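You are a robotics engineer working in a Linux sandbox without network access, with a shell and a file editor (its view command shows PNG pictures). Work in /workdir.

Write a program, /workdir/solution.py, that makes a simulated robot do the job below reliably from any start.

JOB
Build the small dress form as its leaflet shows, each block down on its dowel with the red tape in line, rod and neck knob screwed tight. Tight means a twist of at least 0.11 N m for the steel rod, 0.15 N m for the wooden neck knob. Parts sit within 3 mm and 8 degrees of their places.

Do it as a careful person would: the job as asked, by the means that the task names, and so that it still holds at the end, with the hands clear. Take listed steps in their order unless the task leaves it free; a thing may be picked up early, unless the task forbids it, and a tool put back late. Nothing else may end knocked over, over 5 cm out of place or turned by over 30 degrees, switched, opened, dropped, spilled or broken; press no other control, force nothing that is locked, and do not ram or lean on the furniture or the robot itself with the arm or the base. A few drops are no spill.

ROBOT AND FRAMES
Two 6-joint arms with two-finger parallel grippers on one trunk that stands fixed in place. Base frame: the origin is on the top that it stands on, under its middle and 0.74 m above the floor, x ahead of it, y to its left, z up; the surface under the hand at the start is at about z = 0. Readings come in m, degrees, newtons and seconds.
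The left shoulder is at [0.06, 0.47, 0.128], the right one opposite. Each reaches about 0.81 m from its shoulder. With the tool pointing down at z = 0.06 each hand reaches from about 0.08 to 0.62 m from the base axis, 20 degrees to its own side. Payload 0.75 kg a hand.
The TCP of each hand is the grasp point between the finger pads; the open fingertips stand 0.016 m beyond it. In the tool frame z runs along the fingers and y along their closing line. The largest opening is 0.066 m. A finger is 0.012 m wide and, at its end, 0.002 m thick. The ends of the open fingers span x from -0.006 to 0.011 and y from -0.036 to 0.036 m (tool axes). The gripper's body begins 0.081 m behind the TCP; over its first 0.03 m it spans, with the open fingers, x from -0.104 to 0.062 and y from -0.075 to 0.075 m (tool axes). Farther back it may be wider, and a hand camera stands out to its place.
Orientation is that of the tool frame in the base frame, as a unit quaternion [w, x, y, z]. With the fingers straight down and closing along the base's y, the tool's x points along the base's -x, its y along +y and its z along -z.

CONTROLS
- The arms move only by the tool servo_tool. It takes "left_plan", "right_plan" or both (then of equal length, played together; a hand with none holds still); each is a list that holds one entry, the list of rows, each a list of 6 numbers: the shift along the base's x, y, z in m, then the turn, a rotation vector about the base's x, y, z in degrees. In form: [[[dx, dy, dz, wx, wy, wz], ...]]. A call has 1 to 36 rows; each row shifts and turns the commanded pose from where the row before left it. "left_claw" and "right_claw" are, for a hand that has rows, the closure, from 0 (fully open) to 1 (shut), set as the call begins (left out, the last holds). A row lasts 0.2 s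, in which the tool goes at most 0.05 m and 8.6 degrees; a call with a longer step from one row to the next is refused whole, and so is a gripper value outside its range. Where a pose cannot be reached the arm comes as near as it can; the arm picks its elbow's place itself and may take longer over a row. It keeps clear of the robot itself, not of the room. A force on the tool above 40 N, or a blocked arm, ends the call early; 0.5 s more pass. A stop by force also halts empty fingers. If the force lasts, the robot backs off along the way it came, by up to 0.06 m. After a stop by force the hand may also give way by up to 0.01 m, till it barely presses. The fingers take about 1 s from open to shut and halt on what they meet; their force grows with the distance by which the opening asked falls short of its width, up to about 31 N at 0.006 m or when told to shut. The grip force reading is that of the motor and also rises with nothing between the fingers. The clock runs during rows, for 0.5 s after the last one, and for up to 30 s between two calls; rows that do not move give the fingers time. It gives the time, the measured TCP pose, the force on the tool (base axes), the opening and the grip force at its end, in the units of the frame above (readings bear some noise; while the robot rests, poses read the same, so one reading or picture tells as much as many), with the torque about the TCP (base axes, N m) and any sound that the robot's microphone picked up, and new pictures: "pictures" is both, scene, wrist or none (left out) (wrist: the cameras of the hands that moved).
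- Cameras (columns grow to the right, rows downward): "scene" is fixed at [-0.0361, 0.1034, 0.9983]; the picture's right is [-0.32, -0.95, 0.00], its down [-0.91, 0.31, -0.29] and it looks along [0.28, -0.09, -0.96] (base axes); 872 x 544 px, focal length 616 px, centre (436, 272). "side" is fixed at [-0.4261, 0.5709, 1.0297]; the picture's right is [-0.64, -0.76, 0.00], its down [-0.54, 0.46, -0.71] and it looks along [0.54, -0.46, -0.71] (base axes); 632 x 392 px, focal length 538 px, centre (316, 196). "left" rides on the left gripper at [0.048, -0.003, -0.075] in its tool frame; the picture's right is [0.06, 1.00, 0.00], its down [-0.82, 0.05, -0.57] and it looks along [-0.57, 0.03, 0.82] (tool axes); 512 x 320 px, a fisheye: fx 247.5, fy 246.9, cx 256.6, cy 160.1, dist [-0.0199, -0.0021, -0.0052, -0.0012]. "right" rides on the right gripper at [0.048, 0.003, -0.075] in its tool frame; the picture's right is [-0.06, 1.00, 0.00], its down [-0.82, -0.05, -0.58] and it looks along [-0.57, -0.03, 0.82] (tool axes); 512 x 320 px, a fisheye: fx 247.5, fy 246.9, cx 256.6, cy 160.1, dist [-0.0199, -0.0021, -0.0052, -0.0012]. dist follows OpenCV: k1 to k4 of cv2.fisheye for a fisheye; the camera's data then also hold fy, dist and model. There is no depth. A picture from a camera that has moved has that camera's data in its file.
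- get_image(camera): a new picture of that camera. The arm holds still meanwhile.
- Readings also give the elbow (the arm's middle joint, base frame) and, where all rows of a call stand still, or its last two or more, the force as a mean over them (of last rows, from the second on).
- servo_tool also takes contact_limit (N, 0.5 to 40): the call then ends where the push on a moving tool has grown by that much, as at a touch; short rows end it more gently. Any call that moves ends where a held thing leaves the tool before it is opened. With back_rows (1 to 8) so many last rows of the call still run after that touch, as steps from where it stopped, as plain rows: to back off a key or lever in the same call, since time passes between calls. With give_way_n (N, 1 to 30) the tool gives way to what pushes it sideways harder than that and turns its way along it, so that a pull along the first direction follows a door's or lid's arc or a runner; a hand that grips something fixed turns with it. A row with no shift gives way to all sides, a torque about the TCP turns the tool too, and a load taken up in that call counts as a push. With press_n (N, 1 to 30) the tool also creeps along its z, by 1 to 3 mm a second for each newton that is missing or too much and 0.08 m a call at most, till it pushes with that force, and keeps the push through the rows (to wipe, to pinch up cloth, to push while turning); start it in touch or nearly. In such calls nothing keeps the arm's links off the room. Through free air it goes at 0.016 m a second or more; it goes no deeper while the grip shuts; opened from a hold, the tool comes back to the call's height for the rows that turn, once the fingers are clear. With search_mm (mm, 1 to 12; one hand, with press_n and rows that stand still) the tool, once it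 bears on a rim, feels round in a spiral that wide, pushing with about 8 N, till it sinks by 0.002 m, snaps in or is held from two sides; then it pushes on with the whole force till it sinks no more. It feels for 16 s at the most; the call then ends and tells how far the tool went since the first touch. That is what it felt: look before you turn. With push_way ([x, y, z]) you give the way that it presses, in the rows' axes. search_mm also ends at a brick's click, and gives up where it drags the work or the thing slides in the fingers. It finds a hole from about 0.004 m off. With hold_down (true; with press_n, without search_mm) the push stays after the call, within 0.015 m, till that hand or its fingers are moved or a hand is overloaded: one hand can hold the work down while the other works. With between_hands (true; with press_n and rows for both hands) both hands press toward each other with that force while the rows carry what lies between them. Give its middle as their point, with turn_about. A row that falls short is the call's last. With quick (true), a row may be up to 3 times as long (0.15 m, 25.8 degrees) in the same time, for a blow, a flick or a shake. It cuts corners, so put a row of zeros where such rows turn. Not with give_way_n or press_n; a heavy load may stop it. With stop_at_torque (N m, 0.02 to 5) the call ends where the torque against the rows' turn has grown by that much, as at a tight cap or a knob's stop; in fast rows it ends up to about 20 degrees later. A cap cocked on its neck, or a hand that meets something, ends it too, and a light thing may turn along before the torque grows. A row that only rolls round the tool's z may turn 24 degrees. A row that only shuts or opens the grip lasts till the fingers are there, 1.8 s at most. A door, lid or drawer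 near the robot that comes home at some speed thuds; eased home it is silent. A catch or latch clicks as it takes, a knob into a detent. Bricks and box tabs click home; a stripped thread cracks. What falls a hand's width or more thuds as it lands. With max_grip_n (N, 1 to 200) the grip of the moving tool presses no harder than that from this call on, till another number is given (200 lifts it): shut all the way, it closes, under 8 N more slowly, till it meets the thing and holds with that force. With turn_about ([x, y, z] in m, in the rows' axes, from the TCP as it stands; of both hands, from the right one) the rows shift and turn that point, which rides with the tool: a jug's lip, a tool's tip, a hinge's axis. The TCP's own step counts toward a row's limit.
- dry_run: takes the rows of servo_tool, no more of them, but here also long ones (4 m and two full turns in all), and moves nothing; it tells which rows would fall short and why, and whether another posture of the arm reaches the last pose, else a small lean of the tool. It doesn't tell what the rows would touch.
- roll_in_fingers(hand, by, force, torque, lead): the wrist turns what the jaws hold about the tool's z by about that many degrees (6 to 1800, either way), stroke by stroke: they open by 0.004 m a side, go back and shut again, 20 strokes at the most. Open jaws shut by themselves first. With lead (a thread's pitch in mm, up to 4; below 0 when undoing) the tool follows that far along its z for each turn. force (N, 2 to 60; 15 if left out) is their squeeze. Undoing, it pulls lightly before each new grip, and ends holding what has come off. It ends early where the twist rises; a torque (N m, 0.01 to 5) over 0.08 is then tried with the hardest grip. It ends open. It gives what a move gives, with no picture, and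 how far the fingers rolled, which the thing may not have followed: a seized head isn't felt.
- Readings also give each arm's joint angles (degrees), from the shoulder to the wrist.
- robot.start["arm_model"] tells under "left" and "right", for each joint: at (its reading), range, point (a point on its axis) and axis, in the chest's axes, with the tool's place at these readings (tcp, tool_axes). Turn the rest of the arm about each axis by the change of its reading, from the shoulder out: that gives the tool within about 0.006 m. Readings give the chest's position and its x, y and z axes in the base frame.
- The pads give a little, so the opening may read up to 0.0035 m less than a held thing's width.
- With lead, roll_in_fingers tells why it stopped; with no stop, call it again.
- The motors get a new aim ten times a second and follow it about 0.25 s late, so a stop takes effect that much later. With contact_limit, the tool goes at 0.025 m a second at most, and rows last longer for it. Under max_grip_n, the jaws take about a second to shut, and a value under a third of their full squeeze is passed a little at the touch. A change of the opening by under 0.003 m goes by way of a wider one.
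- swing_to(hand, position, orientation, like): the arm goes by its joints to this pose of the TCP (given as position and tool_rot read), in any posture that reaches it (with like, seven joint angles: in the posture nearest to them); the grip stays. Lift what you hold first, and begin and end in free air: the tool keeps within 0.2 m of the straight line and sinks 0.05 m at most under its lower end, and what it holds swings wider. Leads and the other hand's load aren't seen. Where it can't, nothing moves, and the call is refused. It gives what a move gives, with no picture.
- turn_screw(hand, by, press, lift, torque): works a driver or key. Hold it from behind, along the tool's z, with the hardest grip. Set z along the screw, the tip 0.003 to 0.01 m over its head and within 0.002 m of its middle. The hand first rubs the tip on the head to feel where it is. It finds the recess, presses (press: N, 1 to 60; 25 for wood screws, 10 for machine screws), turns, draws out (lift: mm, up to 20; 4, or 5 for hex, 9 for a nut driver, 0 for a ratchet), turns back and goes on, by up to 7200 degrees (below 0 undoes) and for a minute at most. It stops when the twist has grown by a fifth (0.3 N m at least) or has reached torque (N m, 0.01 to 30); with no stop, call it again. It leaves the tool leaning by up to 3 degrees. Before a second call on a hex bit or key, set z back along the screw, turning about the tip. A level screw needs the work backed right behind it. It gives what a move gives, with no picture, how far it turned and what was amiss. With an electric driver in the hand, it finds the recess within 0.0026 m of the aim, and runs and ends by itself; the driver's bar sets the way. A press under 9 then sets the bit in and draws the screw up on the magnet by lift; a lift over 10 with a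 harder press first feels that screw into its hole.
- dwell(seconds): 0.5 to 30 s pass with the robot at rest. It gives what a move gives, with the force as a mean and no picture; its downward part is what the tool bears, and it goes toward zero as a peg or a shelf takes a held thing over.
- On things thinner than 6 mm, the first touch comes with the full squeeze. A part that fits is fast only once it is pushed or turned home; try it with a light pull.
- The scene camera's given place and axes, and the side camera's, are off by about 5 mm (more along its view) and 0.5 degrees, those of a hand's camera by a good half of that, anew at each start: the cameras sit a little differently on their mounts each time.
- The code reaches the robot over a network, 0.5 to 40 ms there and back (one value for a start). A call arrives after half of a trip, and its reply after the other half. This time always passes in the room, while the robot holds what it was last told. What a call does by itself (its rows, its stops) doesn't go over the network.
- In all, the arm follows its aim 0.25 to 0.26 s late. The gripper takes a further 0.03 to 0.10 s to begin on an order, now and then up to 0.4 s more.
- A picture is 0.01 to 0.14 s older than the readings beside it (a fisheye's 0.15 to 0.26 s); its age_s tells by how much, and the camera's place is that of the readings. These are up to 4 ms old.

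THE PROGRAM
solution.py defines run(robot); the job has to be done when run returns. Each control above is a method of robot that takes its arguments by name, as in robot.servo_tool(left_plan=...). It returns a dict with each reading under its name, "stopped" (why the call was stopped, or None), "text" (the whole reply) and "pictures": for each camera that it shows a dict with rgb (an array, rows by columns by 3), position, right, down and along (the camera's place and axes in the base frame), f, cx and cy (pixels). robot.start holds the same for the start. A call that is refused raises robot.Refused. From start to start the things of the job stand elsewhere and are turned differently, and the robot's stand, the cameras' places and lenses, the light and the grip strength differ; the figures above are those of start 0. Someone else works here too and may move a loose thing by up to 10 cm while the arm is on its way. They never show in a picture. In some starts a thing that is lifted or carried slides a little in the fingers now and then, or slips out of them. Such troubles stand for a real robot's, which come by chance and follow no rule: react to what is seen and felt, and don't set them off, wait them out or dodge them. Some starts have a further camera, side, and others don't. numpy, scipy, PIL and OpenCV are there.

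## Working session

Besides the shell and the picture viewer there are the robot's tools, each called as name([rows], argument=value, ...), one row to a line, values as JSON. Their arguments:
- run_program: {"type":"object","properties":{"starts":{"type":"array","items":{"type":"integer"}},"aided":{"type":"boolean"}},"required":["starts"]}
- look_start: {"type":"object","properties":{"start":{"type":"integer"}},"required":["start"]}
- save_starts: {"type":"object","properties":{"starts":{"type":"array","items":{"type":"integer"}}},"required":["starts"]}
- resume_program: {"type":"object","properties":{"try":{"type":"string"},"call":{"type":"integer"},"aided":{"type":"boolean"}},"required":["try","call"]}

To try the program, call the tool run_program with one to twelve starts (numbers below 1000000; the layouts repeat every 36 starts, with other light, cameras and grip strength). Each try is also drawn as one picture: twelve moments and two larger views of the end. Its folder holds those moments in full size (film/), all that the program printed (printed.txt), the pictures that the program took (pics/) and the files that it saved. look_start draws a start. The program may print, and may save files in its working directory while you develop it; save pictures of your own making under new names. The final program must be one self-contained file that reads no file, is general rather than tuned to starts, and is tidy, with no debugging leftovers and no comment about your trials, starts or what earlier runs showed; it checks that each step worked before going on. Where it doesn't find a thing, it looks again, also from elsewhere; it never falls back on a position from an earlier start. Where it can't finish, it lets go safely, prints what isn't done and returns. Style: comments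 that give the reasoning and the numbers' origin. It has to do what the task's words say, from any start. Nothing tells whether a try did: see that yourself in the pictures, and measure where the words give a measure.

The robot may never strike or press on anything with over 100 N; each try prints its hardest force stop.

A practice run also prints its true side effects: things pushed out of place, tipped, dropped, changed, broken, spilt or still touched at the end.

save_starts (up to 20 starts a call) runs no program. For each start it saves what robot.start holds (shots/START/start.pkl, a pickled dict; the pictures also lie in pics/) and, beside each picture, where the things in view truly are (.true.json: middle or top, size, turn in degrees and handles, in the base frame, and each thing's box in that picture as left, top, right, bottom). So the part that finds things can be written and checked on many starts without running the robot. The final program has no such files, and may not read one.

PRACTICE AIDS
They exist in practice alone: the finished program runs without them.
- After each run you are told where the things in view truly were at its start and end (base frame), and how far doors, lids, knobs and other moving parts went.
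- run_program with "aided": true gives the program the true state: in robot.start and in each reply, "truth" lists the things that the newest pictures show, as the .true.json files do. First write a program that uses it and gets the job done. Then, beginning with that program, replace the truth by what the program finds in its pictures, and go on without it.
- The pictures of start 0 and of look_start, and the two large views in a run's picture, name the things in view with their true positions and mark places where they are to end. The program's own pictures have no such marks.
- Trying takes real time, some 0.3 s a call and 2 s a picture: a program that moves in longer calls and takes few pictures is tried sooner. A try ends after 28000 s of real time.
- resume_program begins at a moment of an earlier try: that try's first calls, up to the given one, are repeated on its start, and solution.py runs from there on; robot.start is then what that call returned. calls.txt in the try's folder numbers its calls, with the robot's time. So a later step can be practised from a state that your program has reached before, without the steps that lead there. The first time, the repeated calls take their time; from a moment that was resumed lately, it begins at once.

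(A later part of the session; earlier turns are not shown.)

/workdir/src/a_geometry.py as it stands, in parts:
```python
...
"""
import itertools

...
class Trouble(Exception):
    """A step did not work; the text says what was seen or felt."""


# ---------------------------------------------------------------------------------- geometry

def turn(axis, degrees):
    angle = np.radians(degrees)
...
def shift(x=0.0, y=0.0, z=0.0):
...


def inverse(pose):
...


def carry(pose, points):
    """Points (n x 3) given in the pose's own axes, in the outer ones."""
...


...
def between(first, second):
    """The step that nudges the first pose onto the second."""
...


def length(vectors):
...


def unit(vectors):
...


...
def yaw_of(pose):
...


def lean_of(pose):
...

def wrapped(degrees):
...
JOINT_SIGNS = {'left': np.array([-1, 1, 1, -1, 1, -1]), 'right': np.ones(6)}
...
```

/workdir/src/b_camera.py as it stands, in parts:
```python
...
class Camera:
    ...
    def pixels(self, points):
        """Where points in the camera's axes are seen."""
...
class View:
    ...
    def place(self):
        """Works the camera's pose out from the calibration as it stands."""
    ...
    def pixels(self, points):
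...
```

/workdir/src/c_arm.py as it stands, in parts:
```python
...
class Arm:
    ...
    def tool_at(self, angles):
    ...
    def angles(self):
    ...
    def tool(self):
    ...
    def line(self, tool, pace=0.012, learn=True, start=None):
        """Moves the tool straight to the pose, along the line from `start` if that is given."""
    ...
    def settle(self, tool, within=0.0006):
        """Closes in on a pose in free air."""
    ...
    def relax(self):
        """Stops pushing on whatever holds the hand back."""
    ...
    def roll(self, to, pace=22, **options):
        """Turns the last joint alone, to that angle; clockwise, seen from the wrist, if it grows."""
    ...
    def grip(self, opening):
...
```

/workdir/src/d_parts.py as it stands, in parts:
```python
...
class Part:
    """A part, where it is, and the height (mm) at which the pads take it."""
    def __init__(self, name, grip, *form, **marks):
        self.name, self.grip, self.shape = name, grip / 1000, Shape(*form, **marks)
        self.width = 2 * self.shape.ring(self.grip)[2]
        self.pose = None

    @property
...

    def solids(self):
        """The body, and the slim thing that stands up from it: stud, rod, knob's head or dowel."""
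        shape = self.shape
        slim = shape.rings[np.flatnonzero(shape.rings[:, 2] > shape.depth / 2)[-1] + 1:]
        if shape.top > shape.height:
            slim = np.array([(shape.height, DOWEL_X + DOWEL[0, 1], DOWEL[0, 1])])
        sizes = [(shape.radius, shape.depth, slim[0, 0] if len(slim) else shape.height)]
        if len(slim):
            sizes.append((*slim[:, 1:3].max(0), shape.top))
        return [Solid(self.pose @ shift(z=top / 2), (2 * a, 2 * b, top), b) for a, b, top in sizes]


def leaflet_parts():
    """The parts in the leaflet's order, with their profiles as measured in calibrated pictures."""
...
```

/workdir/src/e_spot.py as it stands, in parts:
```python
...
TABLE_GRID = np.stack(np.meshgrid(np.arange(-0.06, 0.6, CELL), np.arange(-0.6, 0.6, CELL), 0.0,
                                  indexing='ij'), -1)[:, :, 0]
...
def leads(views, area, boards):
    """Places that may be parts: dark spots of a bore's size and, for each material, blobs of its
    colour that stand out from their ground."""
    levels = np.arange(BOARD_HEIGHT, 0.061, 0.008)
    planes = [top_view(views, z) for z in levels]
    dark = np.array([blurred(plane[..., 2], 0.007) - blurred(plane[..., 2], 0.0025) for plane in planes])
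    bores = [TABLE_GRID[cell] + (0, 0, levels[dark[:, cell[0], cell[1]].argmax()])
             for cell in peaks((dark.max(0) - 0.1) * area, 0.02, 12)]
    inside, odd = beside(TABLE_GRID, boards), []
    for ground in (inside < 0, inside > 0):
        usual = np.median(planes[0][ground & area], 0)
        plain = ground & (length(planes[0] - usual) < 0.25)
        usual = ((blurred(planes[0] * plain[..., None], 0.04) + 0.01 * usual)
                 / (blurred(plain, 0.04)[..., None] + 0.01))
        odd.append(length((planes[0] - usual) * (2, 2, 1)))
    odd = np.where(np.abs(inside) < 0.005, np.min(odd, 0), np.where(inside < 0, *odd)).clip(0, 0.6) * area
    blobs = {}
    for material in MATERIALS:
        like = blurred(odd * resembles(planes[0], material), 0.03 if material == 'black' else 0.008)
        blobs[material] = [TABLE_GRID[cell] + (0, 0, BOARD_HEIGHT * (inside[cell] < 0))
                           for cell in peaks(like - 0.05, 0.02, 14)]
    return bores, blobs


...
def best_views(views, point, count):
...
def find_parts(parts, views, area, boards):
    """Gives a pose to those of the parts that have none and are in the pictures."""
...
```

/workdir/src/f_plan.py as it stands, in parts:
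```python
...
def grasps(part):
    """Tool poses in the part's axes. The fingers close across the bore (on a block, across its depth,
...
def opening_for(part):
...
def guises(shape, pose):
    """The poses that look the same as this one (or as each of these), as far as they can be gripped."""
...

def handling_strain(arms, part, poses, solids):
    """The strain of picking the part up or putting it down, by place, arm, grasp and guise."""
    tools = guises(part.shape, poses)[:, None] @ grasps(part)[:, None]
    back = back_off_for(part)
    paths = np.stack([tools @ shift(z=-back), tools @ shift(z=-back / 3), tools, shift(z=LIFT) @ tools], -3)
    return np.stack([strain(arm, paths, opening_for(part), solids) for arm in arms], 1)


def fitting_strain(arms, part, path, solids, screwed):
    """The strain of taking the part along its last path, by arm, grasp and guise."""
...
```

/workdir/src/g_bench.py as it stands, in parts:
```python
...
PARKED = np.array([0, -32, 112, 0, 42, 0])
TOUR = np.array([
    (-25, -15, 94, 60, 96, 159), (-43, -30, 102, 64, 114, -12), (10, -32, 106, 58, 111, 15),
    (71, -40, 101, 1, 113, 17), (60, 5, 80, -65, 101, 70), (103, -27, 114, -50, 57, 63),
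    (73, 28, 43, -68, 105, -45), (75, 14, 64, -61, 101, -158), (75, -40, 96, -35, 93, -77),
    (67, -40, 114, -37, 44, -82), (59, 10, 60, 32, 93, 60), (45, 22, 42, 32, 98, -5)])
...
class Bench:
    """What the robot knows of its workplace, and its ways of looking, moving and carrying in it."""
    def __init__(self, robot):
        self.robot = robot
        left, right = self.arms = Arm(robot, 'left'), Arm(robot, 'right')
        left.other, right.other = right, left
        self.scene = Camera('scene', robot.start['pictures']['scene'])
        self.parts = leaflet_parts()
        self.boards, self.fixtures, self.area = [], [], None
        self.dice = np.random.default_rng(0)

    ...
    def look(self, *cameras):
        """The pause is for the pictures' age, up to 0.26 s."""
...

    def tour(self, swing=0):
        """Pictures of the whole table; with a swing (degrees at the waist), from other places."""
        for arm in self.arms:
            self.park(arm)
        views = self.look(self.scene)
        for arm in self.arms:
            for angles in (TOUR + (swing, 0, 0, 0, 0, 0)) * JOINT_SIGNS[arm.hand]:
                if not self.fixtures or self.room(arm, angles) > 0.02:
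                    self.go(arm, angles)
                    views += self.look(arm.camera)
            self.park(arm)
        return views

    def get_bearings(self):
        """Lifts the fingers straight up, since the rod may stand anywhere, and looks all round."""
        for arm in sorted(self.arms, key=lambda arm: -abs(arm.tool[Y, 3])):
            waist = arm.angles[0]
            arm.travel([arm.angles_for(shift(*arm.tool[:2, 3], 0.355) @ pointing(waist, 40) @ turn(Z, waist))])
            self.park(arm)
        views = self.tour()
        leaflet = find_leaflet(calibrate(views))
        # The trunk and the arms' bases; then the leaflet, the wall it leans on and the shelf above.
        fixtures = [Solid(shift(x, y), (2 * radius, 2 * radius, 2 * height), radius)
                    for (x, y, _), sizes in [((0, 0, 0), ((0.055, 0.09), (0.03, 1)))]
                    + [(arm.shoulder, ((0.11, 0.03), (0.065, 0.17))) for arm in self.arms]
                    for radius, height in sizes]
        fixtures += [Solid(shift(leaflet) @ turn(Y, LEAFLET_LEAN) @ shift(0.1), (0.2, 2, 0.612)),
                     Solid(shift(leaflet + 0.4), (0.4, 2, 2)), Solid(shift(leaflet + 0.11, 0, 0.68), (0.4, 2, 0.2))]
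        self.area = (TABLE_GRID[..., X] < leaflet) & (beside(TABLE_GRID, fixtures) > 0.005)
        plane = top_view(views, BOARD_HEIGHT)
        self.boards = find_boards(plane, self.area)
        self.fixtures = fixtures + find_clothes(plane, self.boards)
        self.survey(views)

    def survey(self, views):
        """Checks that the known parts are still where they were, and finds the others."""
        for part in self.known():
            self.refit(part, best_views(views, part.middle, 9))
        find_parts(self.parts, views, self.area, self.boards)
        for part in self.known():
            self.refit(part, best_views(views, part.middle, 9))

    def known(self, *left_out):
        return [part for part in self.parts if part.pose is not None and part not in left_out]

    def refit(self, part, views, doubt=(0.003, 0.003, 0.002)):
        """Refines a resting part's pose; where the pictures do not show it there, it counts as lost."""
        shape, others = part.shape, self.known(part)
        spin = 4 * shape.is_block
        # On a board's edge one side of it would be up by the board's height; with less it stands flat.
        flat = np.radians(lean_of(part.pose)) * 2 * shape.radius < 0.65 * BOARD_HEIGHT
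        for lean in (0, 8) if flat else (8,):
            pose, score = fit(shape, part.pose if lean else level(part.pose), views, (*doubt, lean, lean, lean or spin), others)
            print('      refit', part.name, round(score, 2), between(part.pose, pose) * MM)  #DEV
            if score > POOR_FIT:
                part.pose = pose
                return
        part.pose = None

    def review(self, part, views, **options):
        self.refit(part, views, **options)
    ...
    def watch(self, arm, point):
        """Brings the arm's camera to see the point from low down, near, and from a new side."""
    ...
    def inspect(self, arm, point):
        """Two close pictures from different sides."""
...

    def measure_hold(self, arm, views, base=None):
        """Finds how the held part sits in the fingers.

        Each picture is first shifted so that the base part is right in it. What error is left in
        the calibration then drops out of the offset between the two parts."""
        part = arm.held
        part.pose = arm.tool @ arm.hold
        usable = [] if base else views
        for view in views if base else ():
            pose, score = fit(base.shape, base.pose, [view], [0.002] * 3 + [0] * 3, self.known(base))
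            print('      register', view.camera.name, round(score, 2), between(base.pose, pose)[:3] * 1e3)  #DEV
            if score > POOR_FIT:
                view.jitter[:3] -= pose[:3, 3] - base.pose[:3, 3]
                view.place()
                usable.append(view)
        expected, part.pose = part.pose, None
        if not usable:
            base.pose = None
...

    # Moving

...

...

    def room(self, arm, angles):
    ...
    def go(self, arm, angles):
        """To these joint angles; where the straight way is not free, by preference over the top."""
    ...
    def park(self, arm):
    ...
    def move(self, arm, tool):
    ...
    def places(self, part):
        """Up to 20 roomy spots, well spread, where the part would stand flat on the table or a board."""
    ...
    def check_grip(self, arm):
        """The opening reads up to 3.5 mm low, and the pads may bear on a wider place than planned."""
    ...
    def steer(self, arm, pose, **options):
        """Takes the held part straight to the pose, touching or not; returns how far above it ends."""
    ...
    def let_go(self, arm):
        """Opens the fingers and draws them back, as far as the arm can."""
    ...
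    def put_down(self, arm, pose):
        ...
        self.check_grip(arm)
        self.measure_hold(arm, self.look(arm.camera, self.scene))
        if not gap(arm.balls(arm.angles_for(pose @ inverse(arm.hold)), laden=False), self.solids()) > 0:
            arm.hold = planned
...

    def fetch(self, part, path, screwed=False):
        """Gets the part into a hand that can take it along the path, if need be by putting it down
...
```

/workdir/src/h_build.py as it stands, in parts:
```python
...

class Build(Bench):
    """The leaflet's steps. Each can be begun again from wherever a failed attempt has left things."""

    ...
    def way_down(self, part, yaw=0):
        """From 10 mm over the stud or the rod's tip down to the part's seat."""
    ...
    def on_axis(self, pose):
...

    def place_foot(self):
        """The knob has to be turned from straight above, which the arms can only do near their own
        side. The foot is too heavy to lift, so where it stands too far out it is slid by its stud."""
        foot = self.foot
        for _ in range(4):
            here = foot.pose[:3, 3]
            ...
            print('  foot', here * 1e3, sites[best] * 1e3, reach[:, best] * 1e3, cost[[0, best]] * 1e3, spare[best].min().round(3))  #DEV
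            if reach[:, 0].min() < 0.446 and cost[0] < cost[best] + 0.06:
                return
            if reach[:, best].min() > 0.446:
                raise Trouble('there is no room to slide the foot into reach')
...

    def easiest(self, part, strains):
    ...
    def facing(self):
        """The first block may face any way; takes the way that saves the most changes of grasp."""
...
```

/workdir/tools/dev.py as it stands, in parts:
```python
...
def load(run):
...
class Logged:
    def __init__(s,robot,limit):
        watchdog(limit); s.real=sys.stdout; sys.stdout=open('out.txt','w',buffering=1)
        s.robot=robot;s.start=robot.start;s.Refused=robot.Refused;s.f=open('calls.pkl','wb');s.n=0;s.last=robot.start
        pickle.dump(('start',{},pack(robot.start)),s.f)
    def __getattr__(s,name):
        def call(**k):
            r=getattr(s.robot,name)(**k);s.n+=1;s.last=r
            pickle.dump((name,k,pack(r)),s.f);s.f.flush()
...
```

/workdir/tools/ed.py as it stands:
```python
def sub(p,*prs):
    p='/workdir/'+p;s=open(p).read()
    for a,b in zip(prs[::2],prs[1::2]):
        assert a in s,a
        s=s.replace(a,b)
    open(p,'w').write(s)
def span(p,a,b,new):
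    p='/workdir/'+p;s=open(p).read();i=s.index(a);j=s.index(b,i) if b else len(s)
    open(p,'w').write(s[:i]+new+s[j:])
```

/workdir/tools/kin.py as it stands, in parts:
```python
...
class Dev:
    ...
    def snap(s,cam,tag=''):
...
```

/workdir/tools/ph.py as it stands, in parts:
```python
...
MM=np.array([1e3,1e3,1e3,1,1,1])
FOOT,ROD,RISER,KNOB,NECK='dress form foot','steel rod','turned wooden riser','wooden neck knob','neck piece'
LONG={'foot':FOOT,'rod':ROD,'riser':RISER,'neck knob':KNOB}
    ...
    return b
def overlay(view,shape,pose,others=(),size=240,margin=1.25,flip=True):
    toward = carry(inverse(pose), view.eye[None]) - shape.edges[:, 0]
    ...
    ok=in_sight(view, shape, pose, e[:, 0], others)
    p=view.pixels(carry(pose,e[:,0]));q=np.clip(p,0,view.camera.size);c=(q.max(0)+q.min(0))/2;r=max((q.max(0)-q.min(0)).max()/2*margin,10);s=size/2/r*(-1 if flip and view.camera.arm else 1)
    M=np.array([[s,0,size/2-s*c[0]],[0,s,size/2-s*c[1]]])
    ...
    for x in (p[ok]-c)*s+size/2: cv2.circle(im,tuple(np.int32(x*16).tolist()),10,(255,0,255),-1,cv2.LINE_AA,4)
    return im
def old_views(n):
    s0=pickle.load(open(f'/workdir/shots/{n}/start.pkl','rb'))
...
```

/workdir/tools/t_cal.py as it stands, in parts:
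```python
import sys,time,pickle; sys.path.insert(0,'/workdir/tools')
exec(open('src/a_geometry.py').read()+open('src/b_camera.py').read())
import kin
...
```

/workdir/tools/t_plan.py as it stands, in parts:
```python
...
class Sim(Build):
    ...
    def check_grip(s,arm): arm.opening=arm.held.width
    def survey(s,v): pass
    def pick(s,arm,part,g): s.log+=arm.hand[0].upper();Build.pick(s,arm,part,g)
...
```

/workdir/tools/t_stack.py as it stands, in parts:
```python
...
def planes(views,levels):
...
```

View /workdir/v/a.png

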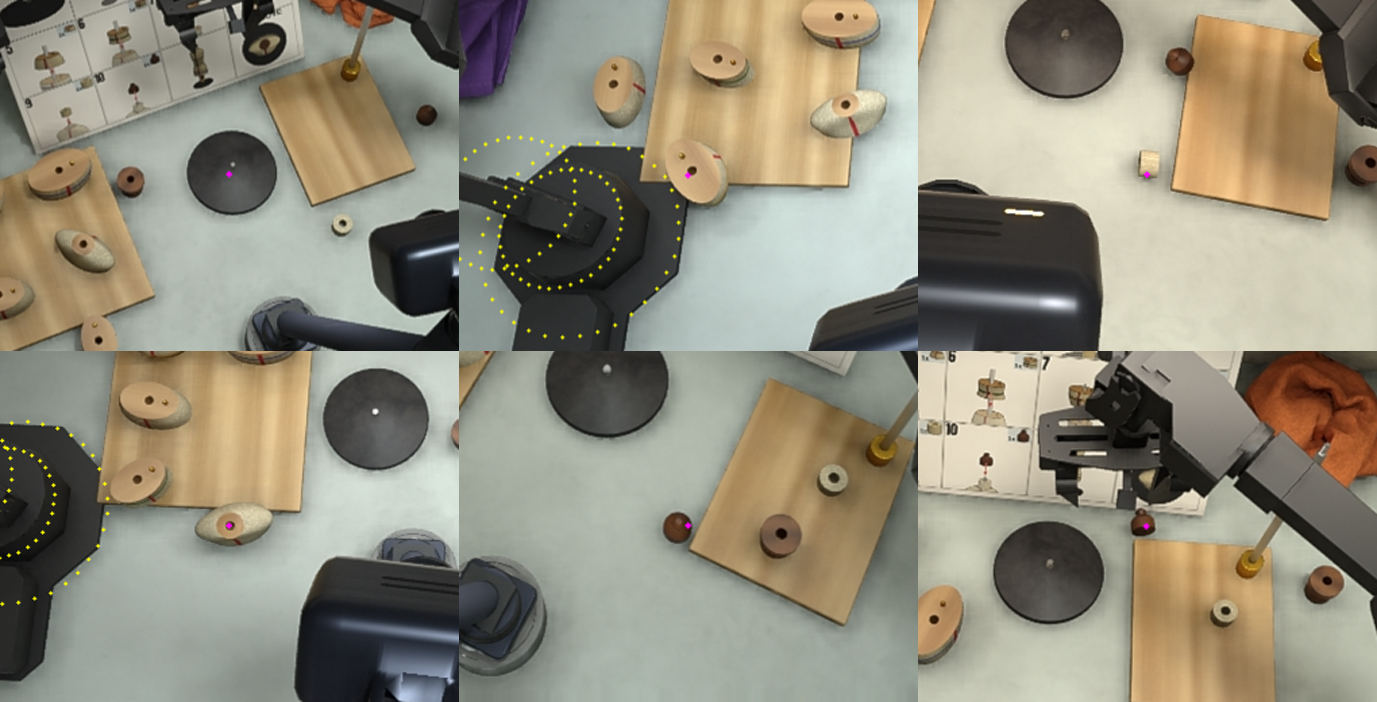

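```bash
cd /workdir && python - <<'E'
import sys; sys.path.insert(0,'tools')
from ed import *
sub('src/g_bench.py',"((0.11, 0.03), (0.065, 0.17))","((0.11, 0.02), (0.07, 0.05), (0.048, 0.17))")
span('src/g_bench.py',"    def measure_hold(","    # Moving",'''    def registered(self, views, base):
        """The views, each shifted so that the base part is right in it. What error is left in the
        calibration then drops out of the offset between the base and a part close by."""
        usable = []
        for view in views:
            pose, score = fit(base.shape, base.pose, [view], [0.002] * 3 + [0] * 3, self.known(base) + self.held())
            print('      register', view.camera.name, round(score, 2), between(base.pose, pose)[:3] * 1e3)  #DEV
            if score > POOR_FIT:
                view.jitter[:3] -= pose[:3, 3] - base.pose[:3, 3]
                view.place()
                usable.append(view)
        if not usable:
            self.snap(base, base.pose, views)  #DEV
            raise Trouble(f'the {base.name} is not where it was expected')
        return usable

    def held(self):
        return [arm.held.at(arm.tool @ arm.hold) for arm in self.arms if arm.held]

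    def measure_hold(self, arm, views):
        """Finds how the part sits in the fingers. If it has slid, it has mostly swung between the pads."""
        part, expected = arm.held, arm.tool @ arm.hold
        fits = [fit(part.shape, pose, views, [0.003] * 3 + [4] * 3, self.known(), 5)
                for pose in arm.tool @ turn(Y, [0, -15, 15, -35, 35]) @ arm.hold]
        pose, score = max(fits, key=lambda found: found[1] - 0.003 * length(between(expected, found[0])[3:]))
        print('      hold', part.name, np.round([f[1] for f in fits], 2).tolist(), between(expected, pose) * MM, self.versus(part, pose))  #DEV
        self.snap(part, pose, views)  #DEV
        if score < POOR_FIT:
            raise Trouble(f'the {part.name} does not sit in the fingers as it should')
        arm.hold = inverse(arm.tool) @ pose

''')
sub('src/d_parts.py',"    def solids(self):","""    def at(self, pose):
        twin = copy.copy(self)
        twin.pose = pose
        return twin

    def solids(self):""")
sub('src/a_geometry.py',"import itertools","import copy\nimport itertools")
sub('src/h_build.py',"0.446","0.449")
open('src/h_build.py','a').write('''
    def align(self, arm, base, hover, helped):
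        """Brings the held part to hover over the base, if `helped` under the other hand's eye too."""
        for _ in range(4):
            arm.settle(hover @ inverse(arm.hold), within=0.0015)
            self.check_grip(arm)
            views = self.look(arm.camera, self.scene)
            for _ in range(2 * helped):
                self.watch(arm.other, hover[:3, 3])
                views += self.look(arm.other.camera)
            self.measure_hold(arm, self.registered(views, base))
            miss = between(arm.tool @ arm.hold, hover)
            if length(miss[:3]) < 0.004 and length(miss[3:5]) < 5:  # so short a move needs no new look
                return arm.settle(hover @ inverse(arm.hold))
        raise Trouble(f'the {arm.held.name} does not come into line with the {base.name}')

    def start_screw(self, part, base):
        arm, path = self.fetch(part, self.way_down(part), screwed=True)
        hover = path[0]
        self.move(arm, hover @ inverse(arm.hold))
        for _ in range(3):
            self.align(arm, base, hover, helped=True)
            self.steer(arm, shift(z=-0.019) @ hover, pace=0.003, start=hover)
            self.tell(arm, 'down')  #DEV
            for to in np.linspace(arm.angles[5], STROKE, 4)[1:]:
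                arm.roll(to, pace=12)
                self.tell(arm, 'rolled')  #DEV
            low = arm.tool @ arm.hold
            if self.steer(arm, shift(z=0.012) @ low, pace=0.004) > 0.007:
                arm.relax()
                part.pose, arm.held = self.seat(part), None
                arm.grip(opening_for(part))
                return arm
            arm.roll(-STROKE)
        raise Trouble(f'the {part.name} does not take the thread')

    def stroke(self, arm, part, **options):
        arm.roll(-STROKE)
        arm.settle(self.seat(part, yaw_of(arm.tool) + 180) @ grasps(part)[0], within=0.001)
        arm.grip(0)
        try:
            arm.roll(STROKE, **options)
            self.tell(arm, 'stroke', part)  #DEV
        finally:
            arm.relax()
            arm.grip(part.width + 0.014)

    def fit_rod(self):
        arm = self.start_screw(self.rod, self.foot)
        for _ in range(7):
            self.stroke(arm, self.rod)

    def tighten_rod(self):
        socket = Part('rod', 13, [(0, 12.8), (22, 12.8)], 'brass')
        swing = self.seat(self.rod) @ turn(Z, -np.linspace(0, 36, 7))
        tip = self.rod.solids()[1:]
        strains = fitting_strain(self.arms, socket, swing, self.solids(self.rod) + tip, screwed=False)
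        arm, grasp, guise = self.easiest(socket, strains)
        tools = guises(socket.shape, swing)[:, guise] @ grasp
        arm.grip(opening_for(socket))
        self.move(arm, tools[0] @ shift(z=-BACK_OFF))
        for closed in (0, 1):
            arm.line(tools[0])
            arm.settle(tools[0])
            if closed:
                arm.grip(0)
            for a, b in zip(tools, tools[1:]):
                arm.line(b, learn=False, start=a)
                self.tell(arm, f'swing {closed} {between(b, arm.tool) * MM}', self.rod)  #DEV
        arm.relax()
        arm.grip(opening_for(socket))
        arm.line(arm.tool @ shift(z=-BACK_OFF))

    def thread(self, part):
        below = self.parts[self.parts.index(part) - 1]
        keyed = below.shape.top > below.shape.height
        yaw = yaw_of(below.pose) if keyed else self.facing() if part.shape.is_block else 0
        arm, path = self.fetch(part, self.way_down(part, yaw))
        hover, seat = path[0], path[-1]
        self.move(arm, hover @ inverse(arm.hold))
        for attempt in range(3):
            self.align(arm, self.rod, hover, helped=attempt > 0)
            stops = shift(z=[0, -0.02, -0.04]) @ hover
            stops[:, Z, 3] = stops[:, Z, 3].clip(seat[Z, 3])
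            if all(self.steer(arm, b, pace=0.004, start=a) < 0.006 for a, b in zip(stops, stops[1:])):
                break
        else:
            raise Trouble(f'the {part.name} does not go onto the rod')
        near = shift(z=0.014) @ seat
        if near[Z, 3] < stops[-1, Z, 3]:
            self.steer(arm, near, start=stops[-1])
        for twist in (0, 5, -5, 11, -11):
            if self.steer(arm, shift(z=-0.003) @ seat @ turn(Z, twist), pace=0.004) < 0.007:
                break
        self.let_go(arm)
        views = self.registered(self.look(arm.camera, self.scene), below)
        self.review(part, views, doubt=(0.001, 0.001, 0.004))
        print('  seated', part.name, between(seat, part.pose) * MM, self.versus(part, part.pose))  #DEV
        self.snap(part, part.pose, views)  #DEV
        part.pose = self.seat(part, yaw_of(part.pose))
''')
sub('src/h_build.py',"class Build(Bench):","STROKE = 160  # the wrist's roll to either side\n\n\nclass Build(Bench):")
open('tools/ph.py','a').write('''
def _snap(s,part,pose,views):
    if not hasattr(s.robot,'n'): return
    ims=[overlay(v,part.shape,pose,s.known(part),size=300,margin=1.5,extra=s.known(part)[:2]) for v in views[:5]]
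    cv2.imwrite(f'snap{s.robot.n:04d}_{part.name[:6].replace(" ","_")}.jpg',np.hstack(ims))
def _versus(s,part,pose):
    t=getattr(s.robot,'T',{});a,f=t.get(LONG.get(part.name,part.name)),t.get(FOOT)
    if not a or not f or s.parts[0].pose is None: return ''
    d=((pose@shift(z=part.shape.top/2))[:3,3]-s.parts[0].pose[:3,3]-np.subtract(a['centre'],f['centre'])-[0,0,.017])*1e3
    return f"vs truth {d} yaw {wrapped(yaw_of(pose)-a['yaw'])*part.shape.is_block:.0f} tilt {lean_of(pose):.0f}/{a['tilt']}"
def _tell(s,arm,text,part=None):
    r=s.robot.last;part=part or arm.held;o=''
    if 'truth' in s.robot.start and TELL:
        s.robot.get_image(camera=arm.other.hand if abs(arm.other.angles-PARKED).max()>10 else arm.hand);T=s.robot.T;a,f=T[LONG.get(part.name,part.name)],T[FOOT]
        o=f"true {np.subtract(a['centre'],f['centre'])[:2]*1e3} z {a['foot_top_z'][0]} yaw {a['yaw']} tilt {a['tilt']} rod {T[ROD]['yaw']} foot {f['yaw']} {f['tilt']}"
    print('     ',text,(arm.tool[:3,3]-s.parts[0].pose[:3,3])*1e3,'q6',arm.angles[5].round(),r[arm.hand+'_contact_force'],r[arm.hand+'_moment'],arm.opening,o)
TELL=True
Bench.snap,Bench.versus,Bench.tell=_snap,_versus,_tell
def save(B,tag):
    rb=B.robot
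    for x in(B,*B.arms): x.robot=None
    pickle.dump((vars(B),rb.T),open(f'state{rb.n}.pkl','wb'))
    for x in(B,*B.arms): x.robot=rb
    print(f'== {tag} call {rb.n} sim {rb.t:.0f} real {time.time()-rb.t0:.0f} cpu {time.process_time():.0f}')
def restore(rb,run,n):
    B=Build(rb);d,rb.T=pickle.load(open(glob.glob(f'/workdir/runs/{run}/state{n}.pkl')[0],'rb'));rb.n=n
    for p,q in zip(B.parts,d['parts']): p.pose=q.pose
    for k in('arms','scene','boards','fixtures','area'): setattr(B,k,d[k])
    for a in B.arms: a.robot=rb
    return B
''')
sub('tools/ph.py',"size=240,margin=1.25,flip=True):","size=240,margin=1.25,flip=True,extra=()):","    return im\n","""    for o in extra:
        f=(o.shape.edges[:,2:]@(carry(inverse(o.pose),view.eye[None])-o.shape.edges[:,0])[...,None])[...,0]>0
        e=o.shape.edges[np.where(o.shape.drawn,f.any(1),f[:,0]!=f[:,1])]
        for x in np.clip((view.pixels(carry(o.pose,e[:,0]))-c)*s+size/2,-9,9e3): cv2.circle(im,tuple(np.int32(x*16).tolist()),8,(0,255,0),-1,cv2.LINE_AA,4)
    return im
""","q=np.clip(p,0,view.camera.size)","q=np.clip(p[e[:,0,2]<.06],0,view.camera.size)")
sub('tools/dev.py',"s.last=robot.start\n","s.last=robot.start;s.T={};s.t0=time.time();s.t=0\n","s.n+=1;s.last=r","s.n+=1;s.last=r if 'left_position' in r else s.last;s.T.update({t['name']:t for t in r.get('truth',[])});s.t=r.get('t',s.t)")
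E
cat > solution.py <<'E'
import os; os.environ['OMP_NUM_THREADS']=os.environ['OPENBLAS_NUM_THREADS']='1'
import sys; sys.path.insert(0,'/workdir/tools')
from ph import *
def run(robot):
    rb=Logged(robot,1200);B=Build(rb)
    try:
        B.get_bearings();save(B,'bearings')
        B.place_foot();save(B,'foot')
        B.fit_rod();save(B,'rod')
        B.tighten_rod();save(B,'tight')
        for p in B.stack[:3]: B.thread(p);save(B,p.name)
    except Exception:
        import traceback;traceback.print_exc(file=sys.stdout)
E
```

```text
(no output)
```

run_program(starts=[1], aided=true)

```text
start 1: the program ran to its end; ended at 186 s after 92 calls; force stops 0; side effects: none; picture: runs/016_start1/film.png
truly, at the start (base frame, m): dress form foot middle [0.263, 0.015, 0.017], turned 130.0 degrees; turned wooden riser middle [0.354, -0.325, 0.016], turned 139.0 degrees; hip block middle [0.376, 0.195, 0.035], turned -84.0 degrees; high hip block middle [0.25, 0.368, 0.032], turned 174.0 degrees; waist block middle [0.199, 0.249, 0.034], turned 90.0 degrees; bust block middle [0.371, 0.396, 0.034], turned 92.0 degrees; shoulder block middle [0.289, 0.193, 0.031], turned -87.0 degrees; neck piece middle [0.383, -0.19, 0.021], turned -73.0 degrees; steel rod middle [0.36, -0.265, 0.149], turned 90.0 degrees; wooden neck knob middle [0.274, -0.294, 0.027], turned 95.0 degrees; dress form leaflet middle [0.528, 0.007, 0.133], turned -90.0 degrees; stem board middle [0.29, -0.215, 0.012], turned -90.0 degrees; block board middle [0.29, 0.255, 0.006], turned -90.0 degrees; orange t-shirt middle [0.543, -0.343, 0.029], its own corners (two of the hem, then the upper outer ends) [[0.524, -0.391, 0.002], [0.529, -0.326, 0.001], [0.523, -0.258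, 0.001], [0.581, -0.409, 0.001]], the middle of its top edge [0.558, -0.289, 0.022], 20% lying open; green t-shirt middle [0.532, 0.354, 0.029], its own corners (two of the hem, then the upper outer ends) [[0.552, 0.402, 0.002], [0.547, 0.336, 0.001], [0.553, 0.268, 0.001], [0.495, 0.419, 0.001]], the middle of its top edge [0.518, 0.299, 0.022], 20% lying open; thread stand base middle [0.425, 0.005, 0.638], turned -90.0 degrees
truly, at the end (base frame, m): dress form foot middle [0.182, 0.01, 0.017], turned 130.0 degrees; turned wooden riser middle [0.354, -0.325, 0.016], turned 139.0 degrees; hip block middle [0.376, 0.195, 0.035], turned -84.0 degrees; high hip block middle [0.25, 0.368, 0.032], turned 174.0 degrees; waist block middle [0.199, 0.249, 0.034], turned 90.0 degrees; bust block middle [0.371, 0.396, 0.034], turned 92.0 degrees; shoulder block middle [0.289, 0.193, 0.031], turned -87.0 degrees; neck piece middle [0.383, -0.19, 0.021], turned -73.0 degrees; steel rod middle [0.36, -0.265, 0.149], turned 90.0 degrees; wooden neck knob middle [0.274, -0.294, 0.027], turned 95.0 degrees; stem board middle [0.29, -0.215, 0.012], turned -90.0 degrees; block board middle [0.29, 0.255, 0.006], turned -90.0 degrees; dress form leaflet middle [0.528, 0.007, 0.133], turned -90.0 degrees; green t-shirt middle [0.532, 0.354, 0.029], its own corners (two of the hem, then the upper outer ends) [[0.552, 0.402, 0.002], [0.547, 0.336, 0.001], [0.553, 0.268, 0.001], [0.495, 0.419, 0.001]], the middle of its top edge [0.518, 0.299, 0.022], 20% lying open; purple shorts middle [0.364, 0.634, 0.022], its own corners (two of the hem, then the upper outer ends) [[0.341, 0.578, 0.002], [0.347, 0.687, 0.001], [0.37, 0.681, 0.015], [0.392, 0.674, 0.001]], the middle of its top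 edge [0.349, 0.72, 0.024], 29% lying open
```

```bash
cd /workdir; cat runs/016*/out.txt | cut -c1-220
```

```text
      refit foot 0.82 [ 0.   0.  -0.1 -0.3 -1.3  0. ]
      refit rod 0.64 [ 1.6 -0.5 -2.2 -0.2 -0.5  0. ]
      refit riser 0.56 [ 0.  -0.1  0.  -0.2  0.1 -0. ]
      refit hip block 0.56 [ 0.3 -0.3  0.3 -0.6 -0.7  0.2]
      refit high hip block 0.61 [ 0.4  0.2  0.2  0.6 -1.  -0.4]
      refit waist block 0.54 [ 0.   0.3  0.   0.5 -0.  -0. ]
      refit bust block 0.53 [ 0.   0.  -0.   0.   0.   0.1]
      refit shoulder block 0.59 [ 0.2 -0.3 -0.  -0.5 -0.6  0.1]
      refit neck piece 0.72 [-0.   0.   0.  -0.   0.6 -0. ]
      refit neck knob 0.61 [-0.1  0.5 -0.2  3.5  0.3  0. ]
== bearings call 80 sim 145 real 242 cpu 24
  foot [259.5  13.8  -0.1] [179.5 -66.2  -0.1] [549.3 421.1] [547.5 137.9] 0.006
      refit foot 0.77 [-0.3  0.6  0.9  0.   0.   0. ]
    gripped foot 0.0 0.008 [-0.1 -0.1 -0.2  0.2 -0.1  0.2]
Traceback (most recent call last):
  File "solution.py", line 8, in run
    B.place_foot();save(B,'foot')
    ~~~~~~~~~~~~^^
  File "/workdir/src/h_build.py", line 54, in place_foot
    self.pick(arm, foot, grasp)
    ~~~~~~~~~^^^^^^^^^^^^^^^^^^
  File "/workdir/src/g_bench.py", line 226, in pick
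    self.check_grip(arm)
    ~~~~~~~~~~~~~~~^^^^^
  File "/workdir/src/g_bench.py", line 231, in check_grip
    raise Trouble(f'the fingers are {arm.opening * 1000:.0f} mm apart, so they do not hold the {arm.held.name}')
ph.Trouble: the fingers are 0 mm apart, so they do not hold the foot
```

```bash
cd /workdir && python - <<'E'
import sys; sys.path.insert(0,'tools')
from ed import *
span('src/g_bench.py',"    def tour(","    def get_bearings",'''    def tour(self, swing=0, around=None):
        """Pictures of the whole table, or the five that best show what is around a point.

        With a swing (degrees at the waist) they are taken from other places than before."""
        stations = [(arm, angles) for arm in self.arms
                    for angles in (TOUR + (swing, 0, 0, 0, 0, 0)) * JOINT_SIGNS[arm.hand]]
        if around is not None:
            spots = np.array([carry(inverse(arm.tool_at(angles) @ arm.camera.mount), around[None])[0]
                              for arm, angles in stations])
            stations = [stations[k] for k in np.sort(np.argsort(length(spots) - unit(spots)[:, Z])[:5])]
        views = []
        for arm, angles in stations:
            self.park(arm.other)
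            if not self.fixtures or self.room(arm, angles) > 0.02:
                self.go(arm, angles)
                views += self.look(arm.camera)
        for arm in self.arms:
            self.park(arm)
        return views + self.look(self.scene)

''')
span('src/g_bench.py',"    def survey(","    def known",'''    def survey(self, views, area):
        """Checks that the loose parts in view are still where they were, and finds the others."""
        def check_all():
            for part in self.known(*self.mounted):
                chosen = best_views(views, part.middle, 9)
                if len(chosen) > 3:
                    self.refit(part, chosen)

        check_all()
        find_parts(self.parts, views, area, self.boards)
        check_all()

    def find(self, part):
        """Looks for a lost part where it was last, since it is seldom over 10 cm away, then all over."""
        if part.pose is None and part.last_place is not None:
            nearby = length((TABLE_GRID - part.last_place)[..., :2]) < 0.17
            self.survey(self.tour(around=part.last_place * (1, 1, 0)), self.area & nearby)
        for swing in (0, -5):
            if part.pose is None:
                self.survey(self.tour(swing), self.area)
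        if part.pose is None:
            raise Hopeless(f'the {part.name} is nowhere to be seen')

''')
sub('src/g_bench.py',"self.survey(views)\n","self.survey(views, self.area)\n","self.parts = leaflet_parts()\n","self.parts, self.mounted = leaflet_parts(), []\n","""                return
        part.pose = None
""","""                return
        part.lose()
""")
sub('src/d_parts.py',"        self.pose = None\n","        self.pose = self.last_place = None\n","    def at(self","""    def lose(self):
        self.last_place, self.pose = self.middle, None

    def at(self""")
sub('src/a_geometry.py',"""or felt.\"\"\"
""","""or felt.\"\"\"


class Hopeless(Exception):
    \"\"\"Trying again would not help.\"\"\"
""","import copy\n","import contextlib\nimport copy\n")
sub('src/e_spot.py',"usual = np.median(planes[0][ground & area], 0)","usual = np.median(planes[0][ground & area if (ground & area).any() else area], 0)")
sub('src/f_plan.py','''def handling_strain(arms, part, poses, solids):
    """The strain of picking the part up or putting it down, by place, arm, grasp and guise."""
    tools = guises(part.shape, poses)[:, None] @ grasps(part)[:, None]
''','''def handling_strain(arms, part, poses, solids, holds=None):
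    """The strain of picking the part up or putting it down, by place, arm, grasp and guise."""
    tools = guises(part.shape, poses)[:, None] @ (grasps(part) if holds is None else holds)[:, None]
''')
open('src/g_bench.py','a').write('''
    def put_aside(self, arm):
        """Stands the held part wherever that is easiest."""
        part = arm.held
        poses = (self.places(part)[:, None] @ turn(Z, np.arange(0, 360, 15 if part.shape.is_block else 360))).reshape(-1, 4, 4)
        strains = handling_strain([arm], part, poses, self.solids(), inverse(arm.hold)[None])
        if np.isinf(strains.min()):
            raise Trouble(f'there is no place to stand the {part.name}')
        self.put_down(arm, guises(part.shape, poses).reshape(-1, 4, 4)[strains.argmin()])
''')
sub('src/g_bench.py',"""        self.measure_hold(arm, self.look(arm.camera, self.scene))
        if not gap""","""        with contextlib.suppress(Trouble):
            self.measure_hold(arm, self.look(arm.camera, self.scene))
        if not gap""")
sub('src/h_build.py',"""cost[best] + 0.06:
                return
""","""cost[best] + 0.06:
                return self.review(foot, self.inspect(self.arms[reach[:, 0].argmin()], foot.middle))
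""","""        foot = self.foot
""","""        self.find(self.rod)
""","def place_foot(self):","def place_foot(self, foot):","def fit_rod(self):","def fit_rod(self, rod):","def tighten_rod(self):","def tighten_rod(self, rod):",
"        part.pose = self.seat(part, yaw_of(part.pose))\n","        part.pose = self.seat(part, yaw_of(part.pose))\n        self.mounted.append(part)\n",
"                part.pose, arm.held = self.seat(part), None\n","                part.pose, arm.held = self.seat(part), None\n                self.mounted.append(part)\n")
open('src/h_build.py','a').write('''
    def empty_hands(self):
        """Lets go of a part only where it is borne: down on the rod, or standing on the table."""
        for arm in self.arms:
            part = arm.held
            with contextlib.suppress(Trouble):
                if part and part is not self.foot and arm.opening > 0.003:
                    pose = arm.tool @ arm.hold
                    if part in self.stack and self.on_axis(pose) and pose[Z, 3] < self.rod_top - 0.02:
                        self.steer(arm, self.seat(part, yaw_of(pose)))
                    else:
                        self.put_aside(arm)
            if arm.held:
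                self.let_go(arm)
                part.lose()

    def persist(self, step, part):
        """Does a step; after trouble, clears the hands, looks again and begins anew."""
        for attempt in range(6):
            try:
                self.empty_hands()
                self.find(self.foot)
                for mounted in self.mounted:
                    mounted.pose = self.seat(mounted, yaw_of(mounted.pose))
                self.find(part)
                return step(part)
            except (Trouble, self.robot.Refused) as trouble:
                print(f'{part.name}, attempt {attempt + 1}: {trouble}')
        raise Hopeless('six attempts failed')
''')
sub('tools/ph.py',"    for k in('arms'","    B.mounted=[p for p,q in zip(B.parts,d['parts']) if q in d.get('mounted',[])]\n    for k in('arms'")
sub('tools/t_plan.py',"B.place_foot()","B.place_foot(p)","def survey(s,v)","def survey(s,*v)")
E
cat > solution.py <<'E'
import os; os.environ['OMP_NUM_THREADS']=os.environ['OPENBLAS_NUM_THREADS']='1'
import sys; sys.path.insert(0,'/workdir/tools')
from ph import *
def run(robot):
    rb=Logged(robot,1500);B=Build(rb)
    try:
        B.get_bearings();save(B,'bearings')
        for f,p in[(B.place_foot,B.foot),(B.fit_rod,B.rod),(B.tighten_rod,B.rod)]+[(B.thread,p) for p in B.stack[:3]]:
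            B.persist(f,p);save(B,f.__name__+' '+p.name)
    except Exception:
        import traceback;traceback.print_exc(file=sys.stdout)
E
sed -i 's/for attempt in range(6):/for attempt in range(3):/' src/h_build.py; sed -n '78,82p' runs/016*/calls.txt | cut -c1-150
```

```text
78 140.7 s dwell
79 140.8 s get_image
80 144.9 s servo_tool
81 169.1 s servo_tool
82 176.9 s servo_tool
```

run_program(starts=[1,8,9], aided=true)

```text
start 1: the program ran to its end; ended at 501 s after 339 calls; force stops 0; side effects: df rod is still touched; picture: runs/017_start1/film.png
truly, at the start (base frame, m): dress form foot middle [0.263, 0.015, 0.017], turned 130.0 degrees; turned wooden riser middle [0.354, -0.325, 0.016], turned 139.0 degrees; hip block middle [0.376, 0.195, 0.035], turned -84.0 degrees; high hip block middle [0.25, 0.368, 0.032], turned 174.0 degrees; waist block middle [0.199, 0.249, 0.034], turned 90.0 degrees; bust block middle [0.371, 0.396, 0.034], turned 92.0 degrees; shoulder block middle [0.289, 0.193, 0.031], turned -87.0 degrees; neck piece middle [0.383, -0.19, 0.021], turned -73.0 degrees; steel rod middle [0.36, -0.265, 0.149], turned 90.0 degrees; wooden neck knob middle [0.274, -0.294, 0.027], turned 95.0 degrees; dress form leaflet middle [0.528, 0.007, 0.133], turned -90.0 degrees; stem board middle [0.29, -0.215, 0.012], turned -90.0 degrees; block board middle [0.29, 0.255, 0.006], turned -90.0 degrees; orange t-shirt middle [0.543, -0.343, 0.029], its own corners (two of the hem, then the upper outer ends) [[0.524, -0.391, 0.002], [0.529, -0.326, 0.001], [0.523, -0.258, 0.001], [0.581, -0.409, 0.001]], the middle of its top edge [0.558, -0.289, 0.022], 20% lying open; green t-shirt middle [0.532, 0.354, 0.029],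 its own corners (two of the hem, then the upper outer ends) [[0.552, 0.402, 0.002], [0.547, 0.336, 0.001], [0.553, 0.268, 0.001], [0.495, 0.419, 0.001]], the middle of its top edge [0.518, 0.299, 0.022], 20% lying open; thread stand base middle [0.425, 0.005, 0.638], turned -90.0 degrees
truly, at the end (base frame, m): dress form foot middle [0.197, -0.065, 0.017], turned 117.0 degrees; turned wooden riser middle [0.354, -0.325, 0.016], turned 139.0 degrees; hip block middle [0.376, 0.195, 0.035], turned -84.0 degrees; high hip block middle [0.25, 0.368, 0.032], turned 174.0 degrees; waist block middle [0.199, 0.249, 0.034], turned 90.0 degrees; bust block middle [0.371, 0.396, 0.034], turned 92.0 degrees; shoulder block middle [0.289, 0.193, 0.031], turned -87.0 degrees; neck piece middle [0.383, -0.19, 0.021], turned -73.0 degrees; steel rod middle [0.196, -0.068, 0.18], turned 89.0 degrees; wooden neck knob middle [0.274, -0.294, 0.027], turned 95.0 degrees; block board middle [0.29, 0.255, 0.006], turned -90.0 degrees; stem board middle [0.29, -0.215, 0.012], turned -90.0 degrees; dress form leaflet middle [0.528, 0.007, 0.133], turned -90.0 degrees; thread stand base middle [0.425, 0.005, 0.638], turned -90.0 degrees

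start 8: the program ran to its end; ended at 258 s after 136 calls; force stops 0; side effects: df rod is still touched; picture: runs/017_start8/film.png
truly, at the start (base frame, m): dress form foot middle [0.192, -0.075, 0.017], turned -122.0 degrees; turned wooden riser middle [0.337, -0.227, 0.028], turned 89.0 degrees; hip block middle [0.314, 0.142, 0.035], turned -87.0 degrees; high hip block middle [0.175, 0.347, 0.028], turned 149.0 degrees; waist block middle [0.135, 0.236, 0.034], turned -16.0 degrees; bust block middle [0.346, 0.344, 0.034], turned -89.0 degrees; shoulder block middle [0.164, 0.079, 0.028], turned -168.0 degrees; neck piece middle [0.213, -0.33, 0.021], turned 107.0 degrees; steel rod middle [0.31, -0.315, 0.149], turned 90.0 degrees; wooden neck knob middle [0.074, -0.242, 0.015], turned -2.0 degrees; dress form leaflet middle [0.483, -0.041, 0.133], turned -91.0 degrees; block board middle [0.231, 0.207, 0.006], turned -93.0 degrees; stem board middle [0.24, -0.265, 0.012], turned -90.0 degrees; green t-shirt middle [0.483, 0.304, 0.029], its own corners (two of the hem, then the upper outer ends) [[0.502, 0.352, 0.002], [0.497, 0.286, 0.001], [0.503, 0.218, 0.001], [0.445, 0.369, 0.001]], the middle of its top edge [0.468, 0.249, 0.022], 20% lying open; orange t-shirt middle [0.494, -0.393, 0.029], its own corners (two of the hem, then the upper outer ends) [[0.474, -0.441, 0.002], [0.479, -0.376, 0.001], [0.473, -0.308, 0.001], [0.531, -0.459, 0.001]], the middle of its top edge [0.508, -0.339, 0.022], 20% lying open
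truly, at the end (base frame, m): dress form foot middle [0.192, -0.075, 0.017], turned -122.0 degrees; turned wooden riser middle [0.337, -0.227, 0.028], turned 89.0 degrees; hip block middle [0.314, 0.142, 0.035], turned -87.0 degrees; high hip block middle [0.175, 0.347, 0.028], turned 149.0 degrees; waist block middle [0.135, 0.236, 0.034], turned -16.0 degrees; bust block middle [0.346, 0.344, 0.034], turned -89.0 degrees; shoulder block middle [0.164, 0.079, 0.028], turned -168.0 degrees; neck piece middle [0.213, -0.33, 0.021], turned 107.0 degrees; steel rod middle [0.193, -0.075, 0.183], turned -53.0 degrees; wooden neck knob middle [0.074, -0.242, 0.015], turned -2.0 degrees; dress form leaflet middle [0.483, -0.041, 0.133], turned -91.0 degrees; stem board middle [0.24, -0.265, 0.012], turned -90.0 degrees; block board middle [0.231, 0.207, 0.006], turned -93.0 degrees; orange t-shirt middle [0.494, -0.393, 0.029], its own corners (two of the hem, then the upper outer ends) [[0.474, -0.441, 0.002], [0.479, -0.376, 0.001], [0.473, -0.308, 0.001], [0.531, -0.459, 0.001]], the middle of its top edge [0.508, -0.339, 0.022], 20% lying open; green t-shirt middle [0.483, 0.304, 0.029], its own corners (two of the hem, then the upper outer ends) [[0.502, 0.352, 0.002], [0.497, 0.286, 0.001], [0.503, 0.218, 0.001], [0.445, 0.369, 0.001]], the middle of its top edge [0.468, 0.249, 0.022], 20% lying open

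start 9: the program ran to its end; ended at 360 s after 199 calls; force stops 0; side effects: df rod is still touched; picture: runs/017_start9/film.png
truly, at the start (base frame, m): dress form foot middle [0.172, -0.137, 0.017], turned -90.0 degrees; turned wooden riser middle [0.269, -0.402, 0.028], turned -35.0 degrees; hip block middle [0.324, 0.06, 0.035], turned -84.0 degrees; high hip block middle [0.096, 0.114, 0.028], turned 136.0 degrees; waist block middle [0.326, -0.065, 0.022], turned -92.0 degrees; bust block middle [0.33, 0.197, 0.039], turned -81.0 degrees; shoulder block middle [0.214, 0.145, 0.031], turned -77.0 degrees; neck piece middle [0.055, -0.223, 0.009], turned 175.0 degrees; steel rod middle [0.326, -0.393, 0.149], turned 89.0 degrees; wooden neck knob middle [0.313, -0.144, 0.015], turned 125.0 degrees; block board middle [0.238, 0.119, 0.006], turned -90.0 degrees; dress form leaflet middle [0.475, -0.145, 0.133], turned -90.0 degrees; stem board middle [0.257, -0.341, 0.012], turned -91.0 degrees; green t-shirt middle [0.483, 0.204, 0.029], its own corners (two of the hem, then the upper outer ends) [[0.503, 0.252, 0.002], [0.497, 0.186, 0.001], [0.503, 0.118, 0.001], [0.445, 0.269, 0.001]], the middle of its top edge [0.468, 0.149, 0.022], 20% lying open; thread stand base middle [0.375, -0.145, 0.638], turned -90.0 degrees; orange t-shirt middle [0.494, -0.493, 0.029], its own corners (two of the hem, then the upper outer ends) [[0.474, -0.541, 0.002], [0.479, -0.476, 0.001], [0.473, -0.408, 0.001], [0.531, -0.559, 0.001]], the middle of its top edge [0.508, -0.439, 0.022], 20% lying open
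truly, at the end (base frame, m): dress form foot middle [0.172, -0.137, 0.017], turned -90.0 degrees; turned wooden riser middle [0.268, -0.402, 0.028], turned -35.0 degrees; hip block middle [0.324, 0.06, 0.035], turned -84.0 degrees; high hip block middle [0.096, 0.114, 0.028], turned 136.0 degrees; waist block middle [0.326, -0.065, 0.022], turned -92.0 degrees; bust block middle [0.33, 0.197, 0.039], turned -81.0 degrees; shoulder block middle [0.214, 0.145, 0.031], turned -77.0 degrees; neck piece middle [0.055, -0.223, 0.009], turned 175.0 degrees; steel rod middle [0.17, -0.138, 0.183], turned 56.0 degrees; wooden neck knob middle [0.313, -0.144, 0.015], turned 125.0 degrees; block board middle [0.238, 0.119, 0.006], turned -90.0 degrees; dress form leaflet middle [0.475, -0.145, 0.133], turned -90.0 degrees; stem board middle [0.257, -0.341, 0.012], turned -91.0 degrees; green t-shirt middle [0.483, 0.204, 0.029], its own corners (two of the hem, then the upper outer ends) [[0.503, 0.252, 0.002], [0.497, 0.186, 0.001], [0.503, 0.118, 0.001], [0.445, 0.269, 0.001]], the middle of its top edge [0.468, 0.149, 0.022], 20% lying open; thread stand base middle [0.375, -0.145, 0.638], turned -90.0 degrees
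```

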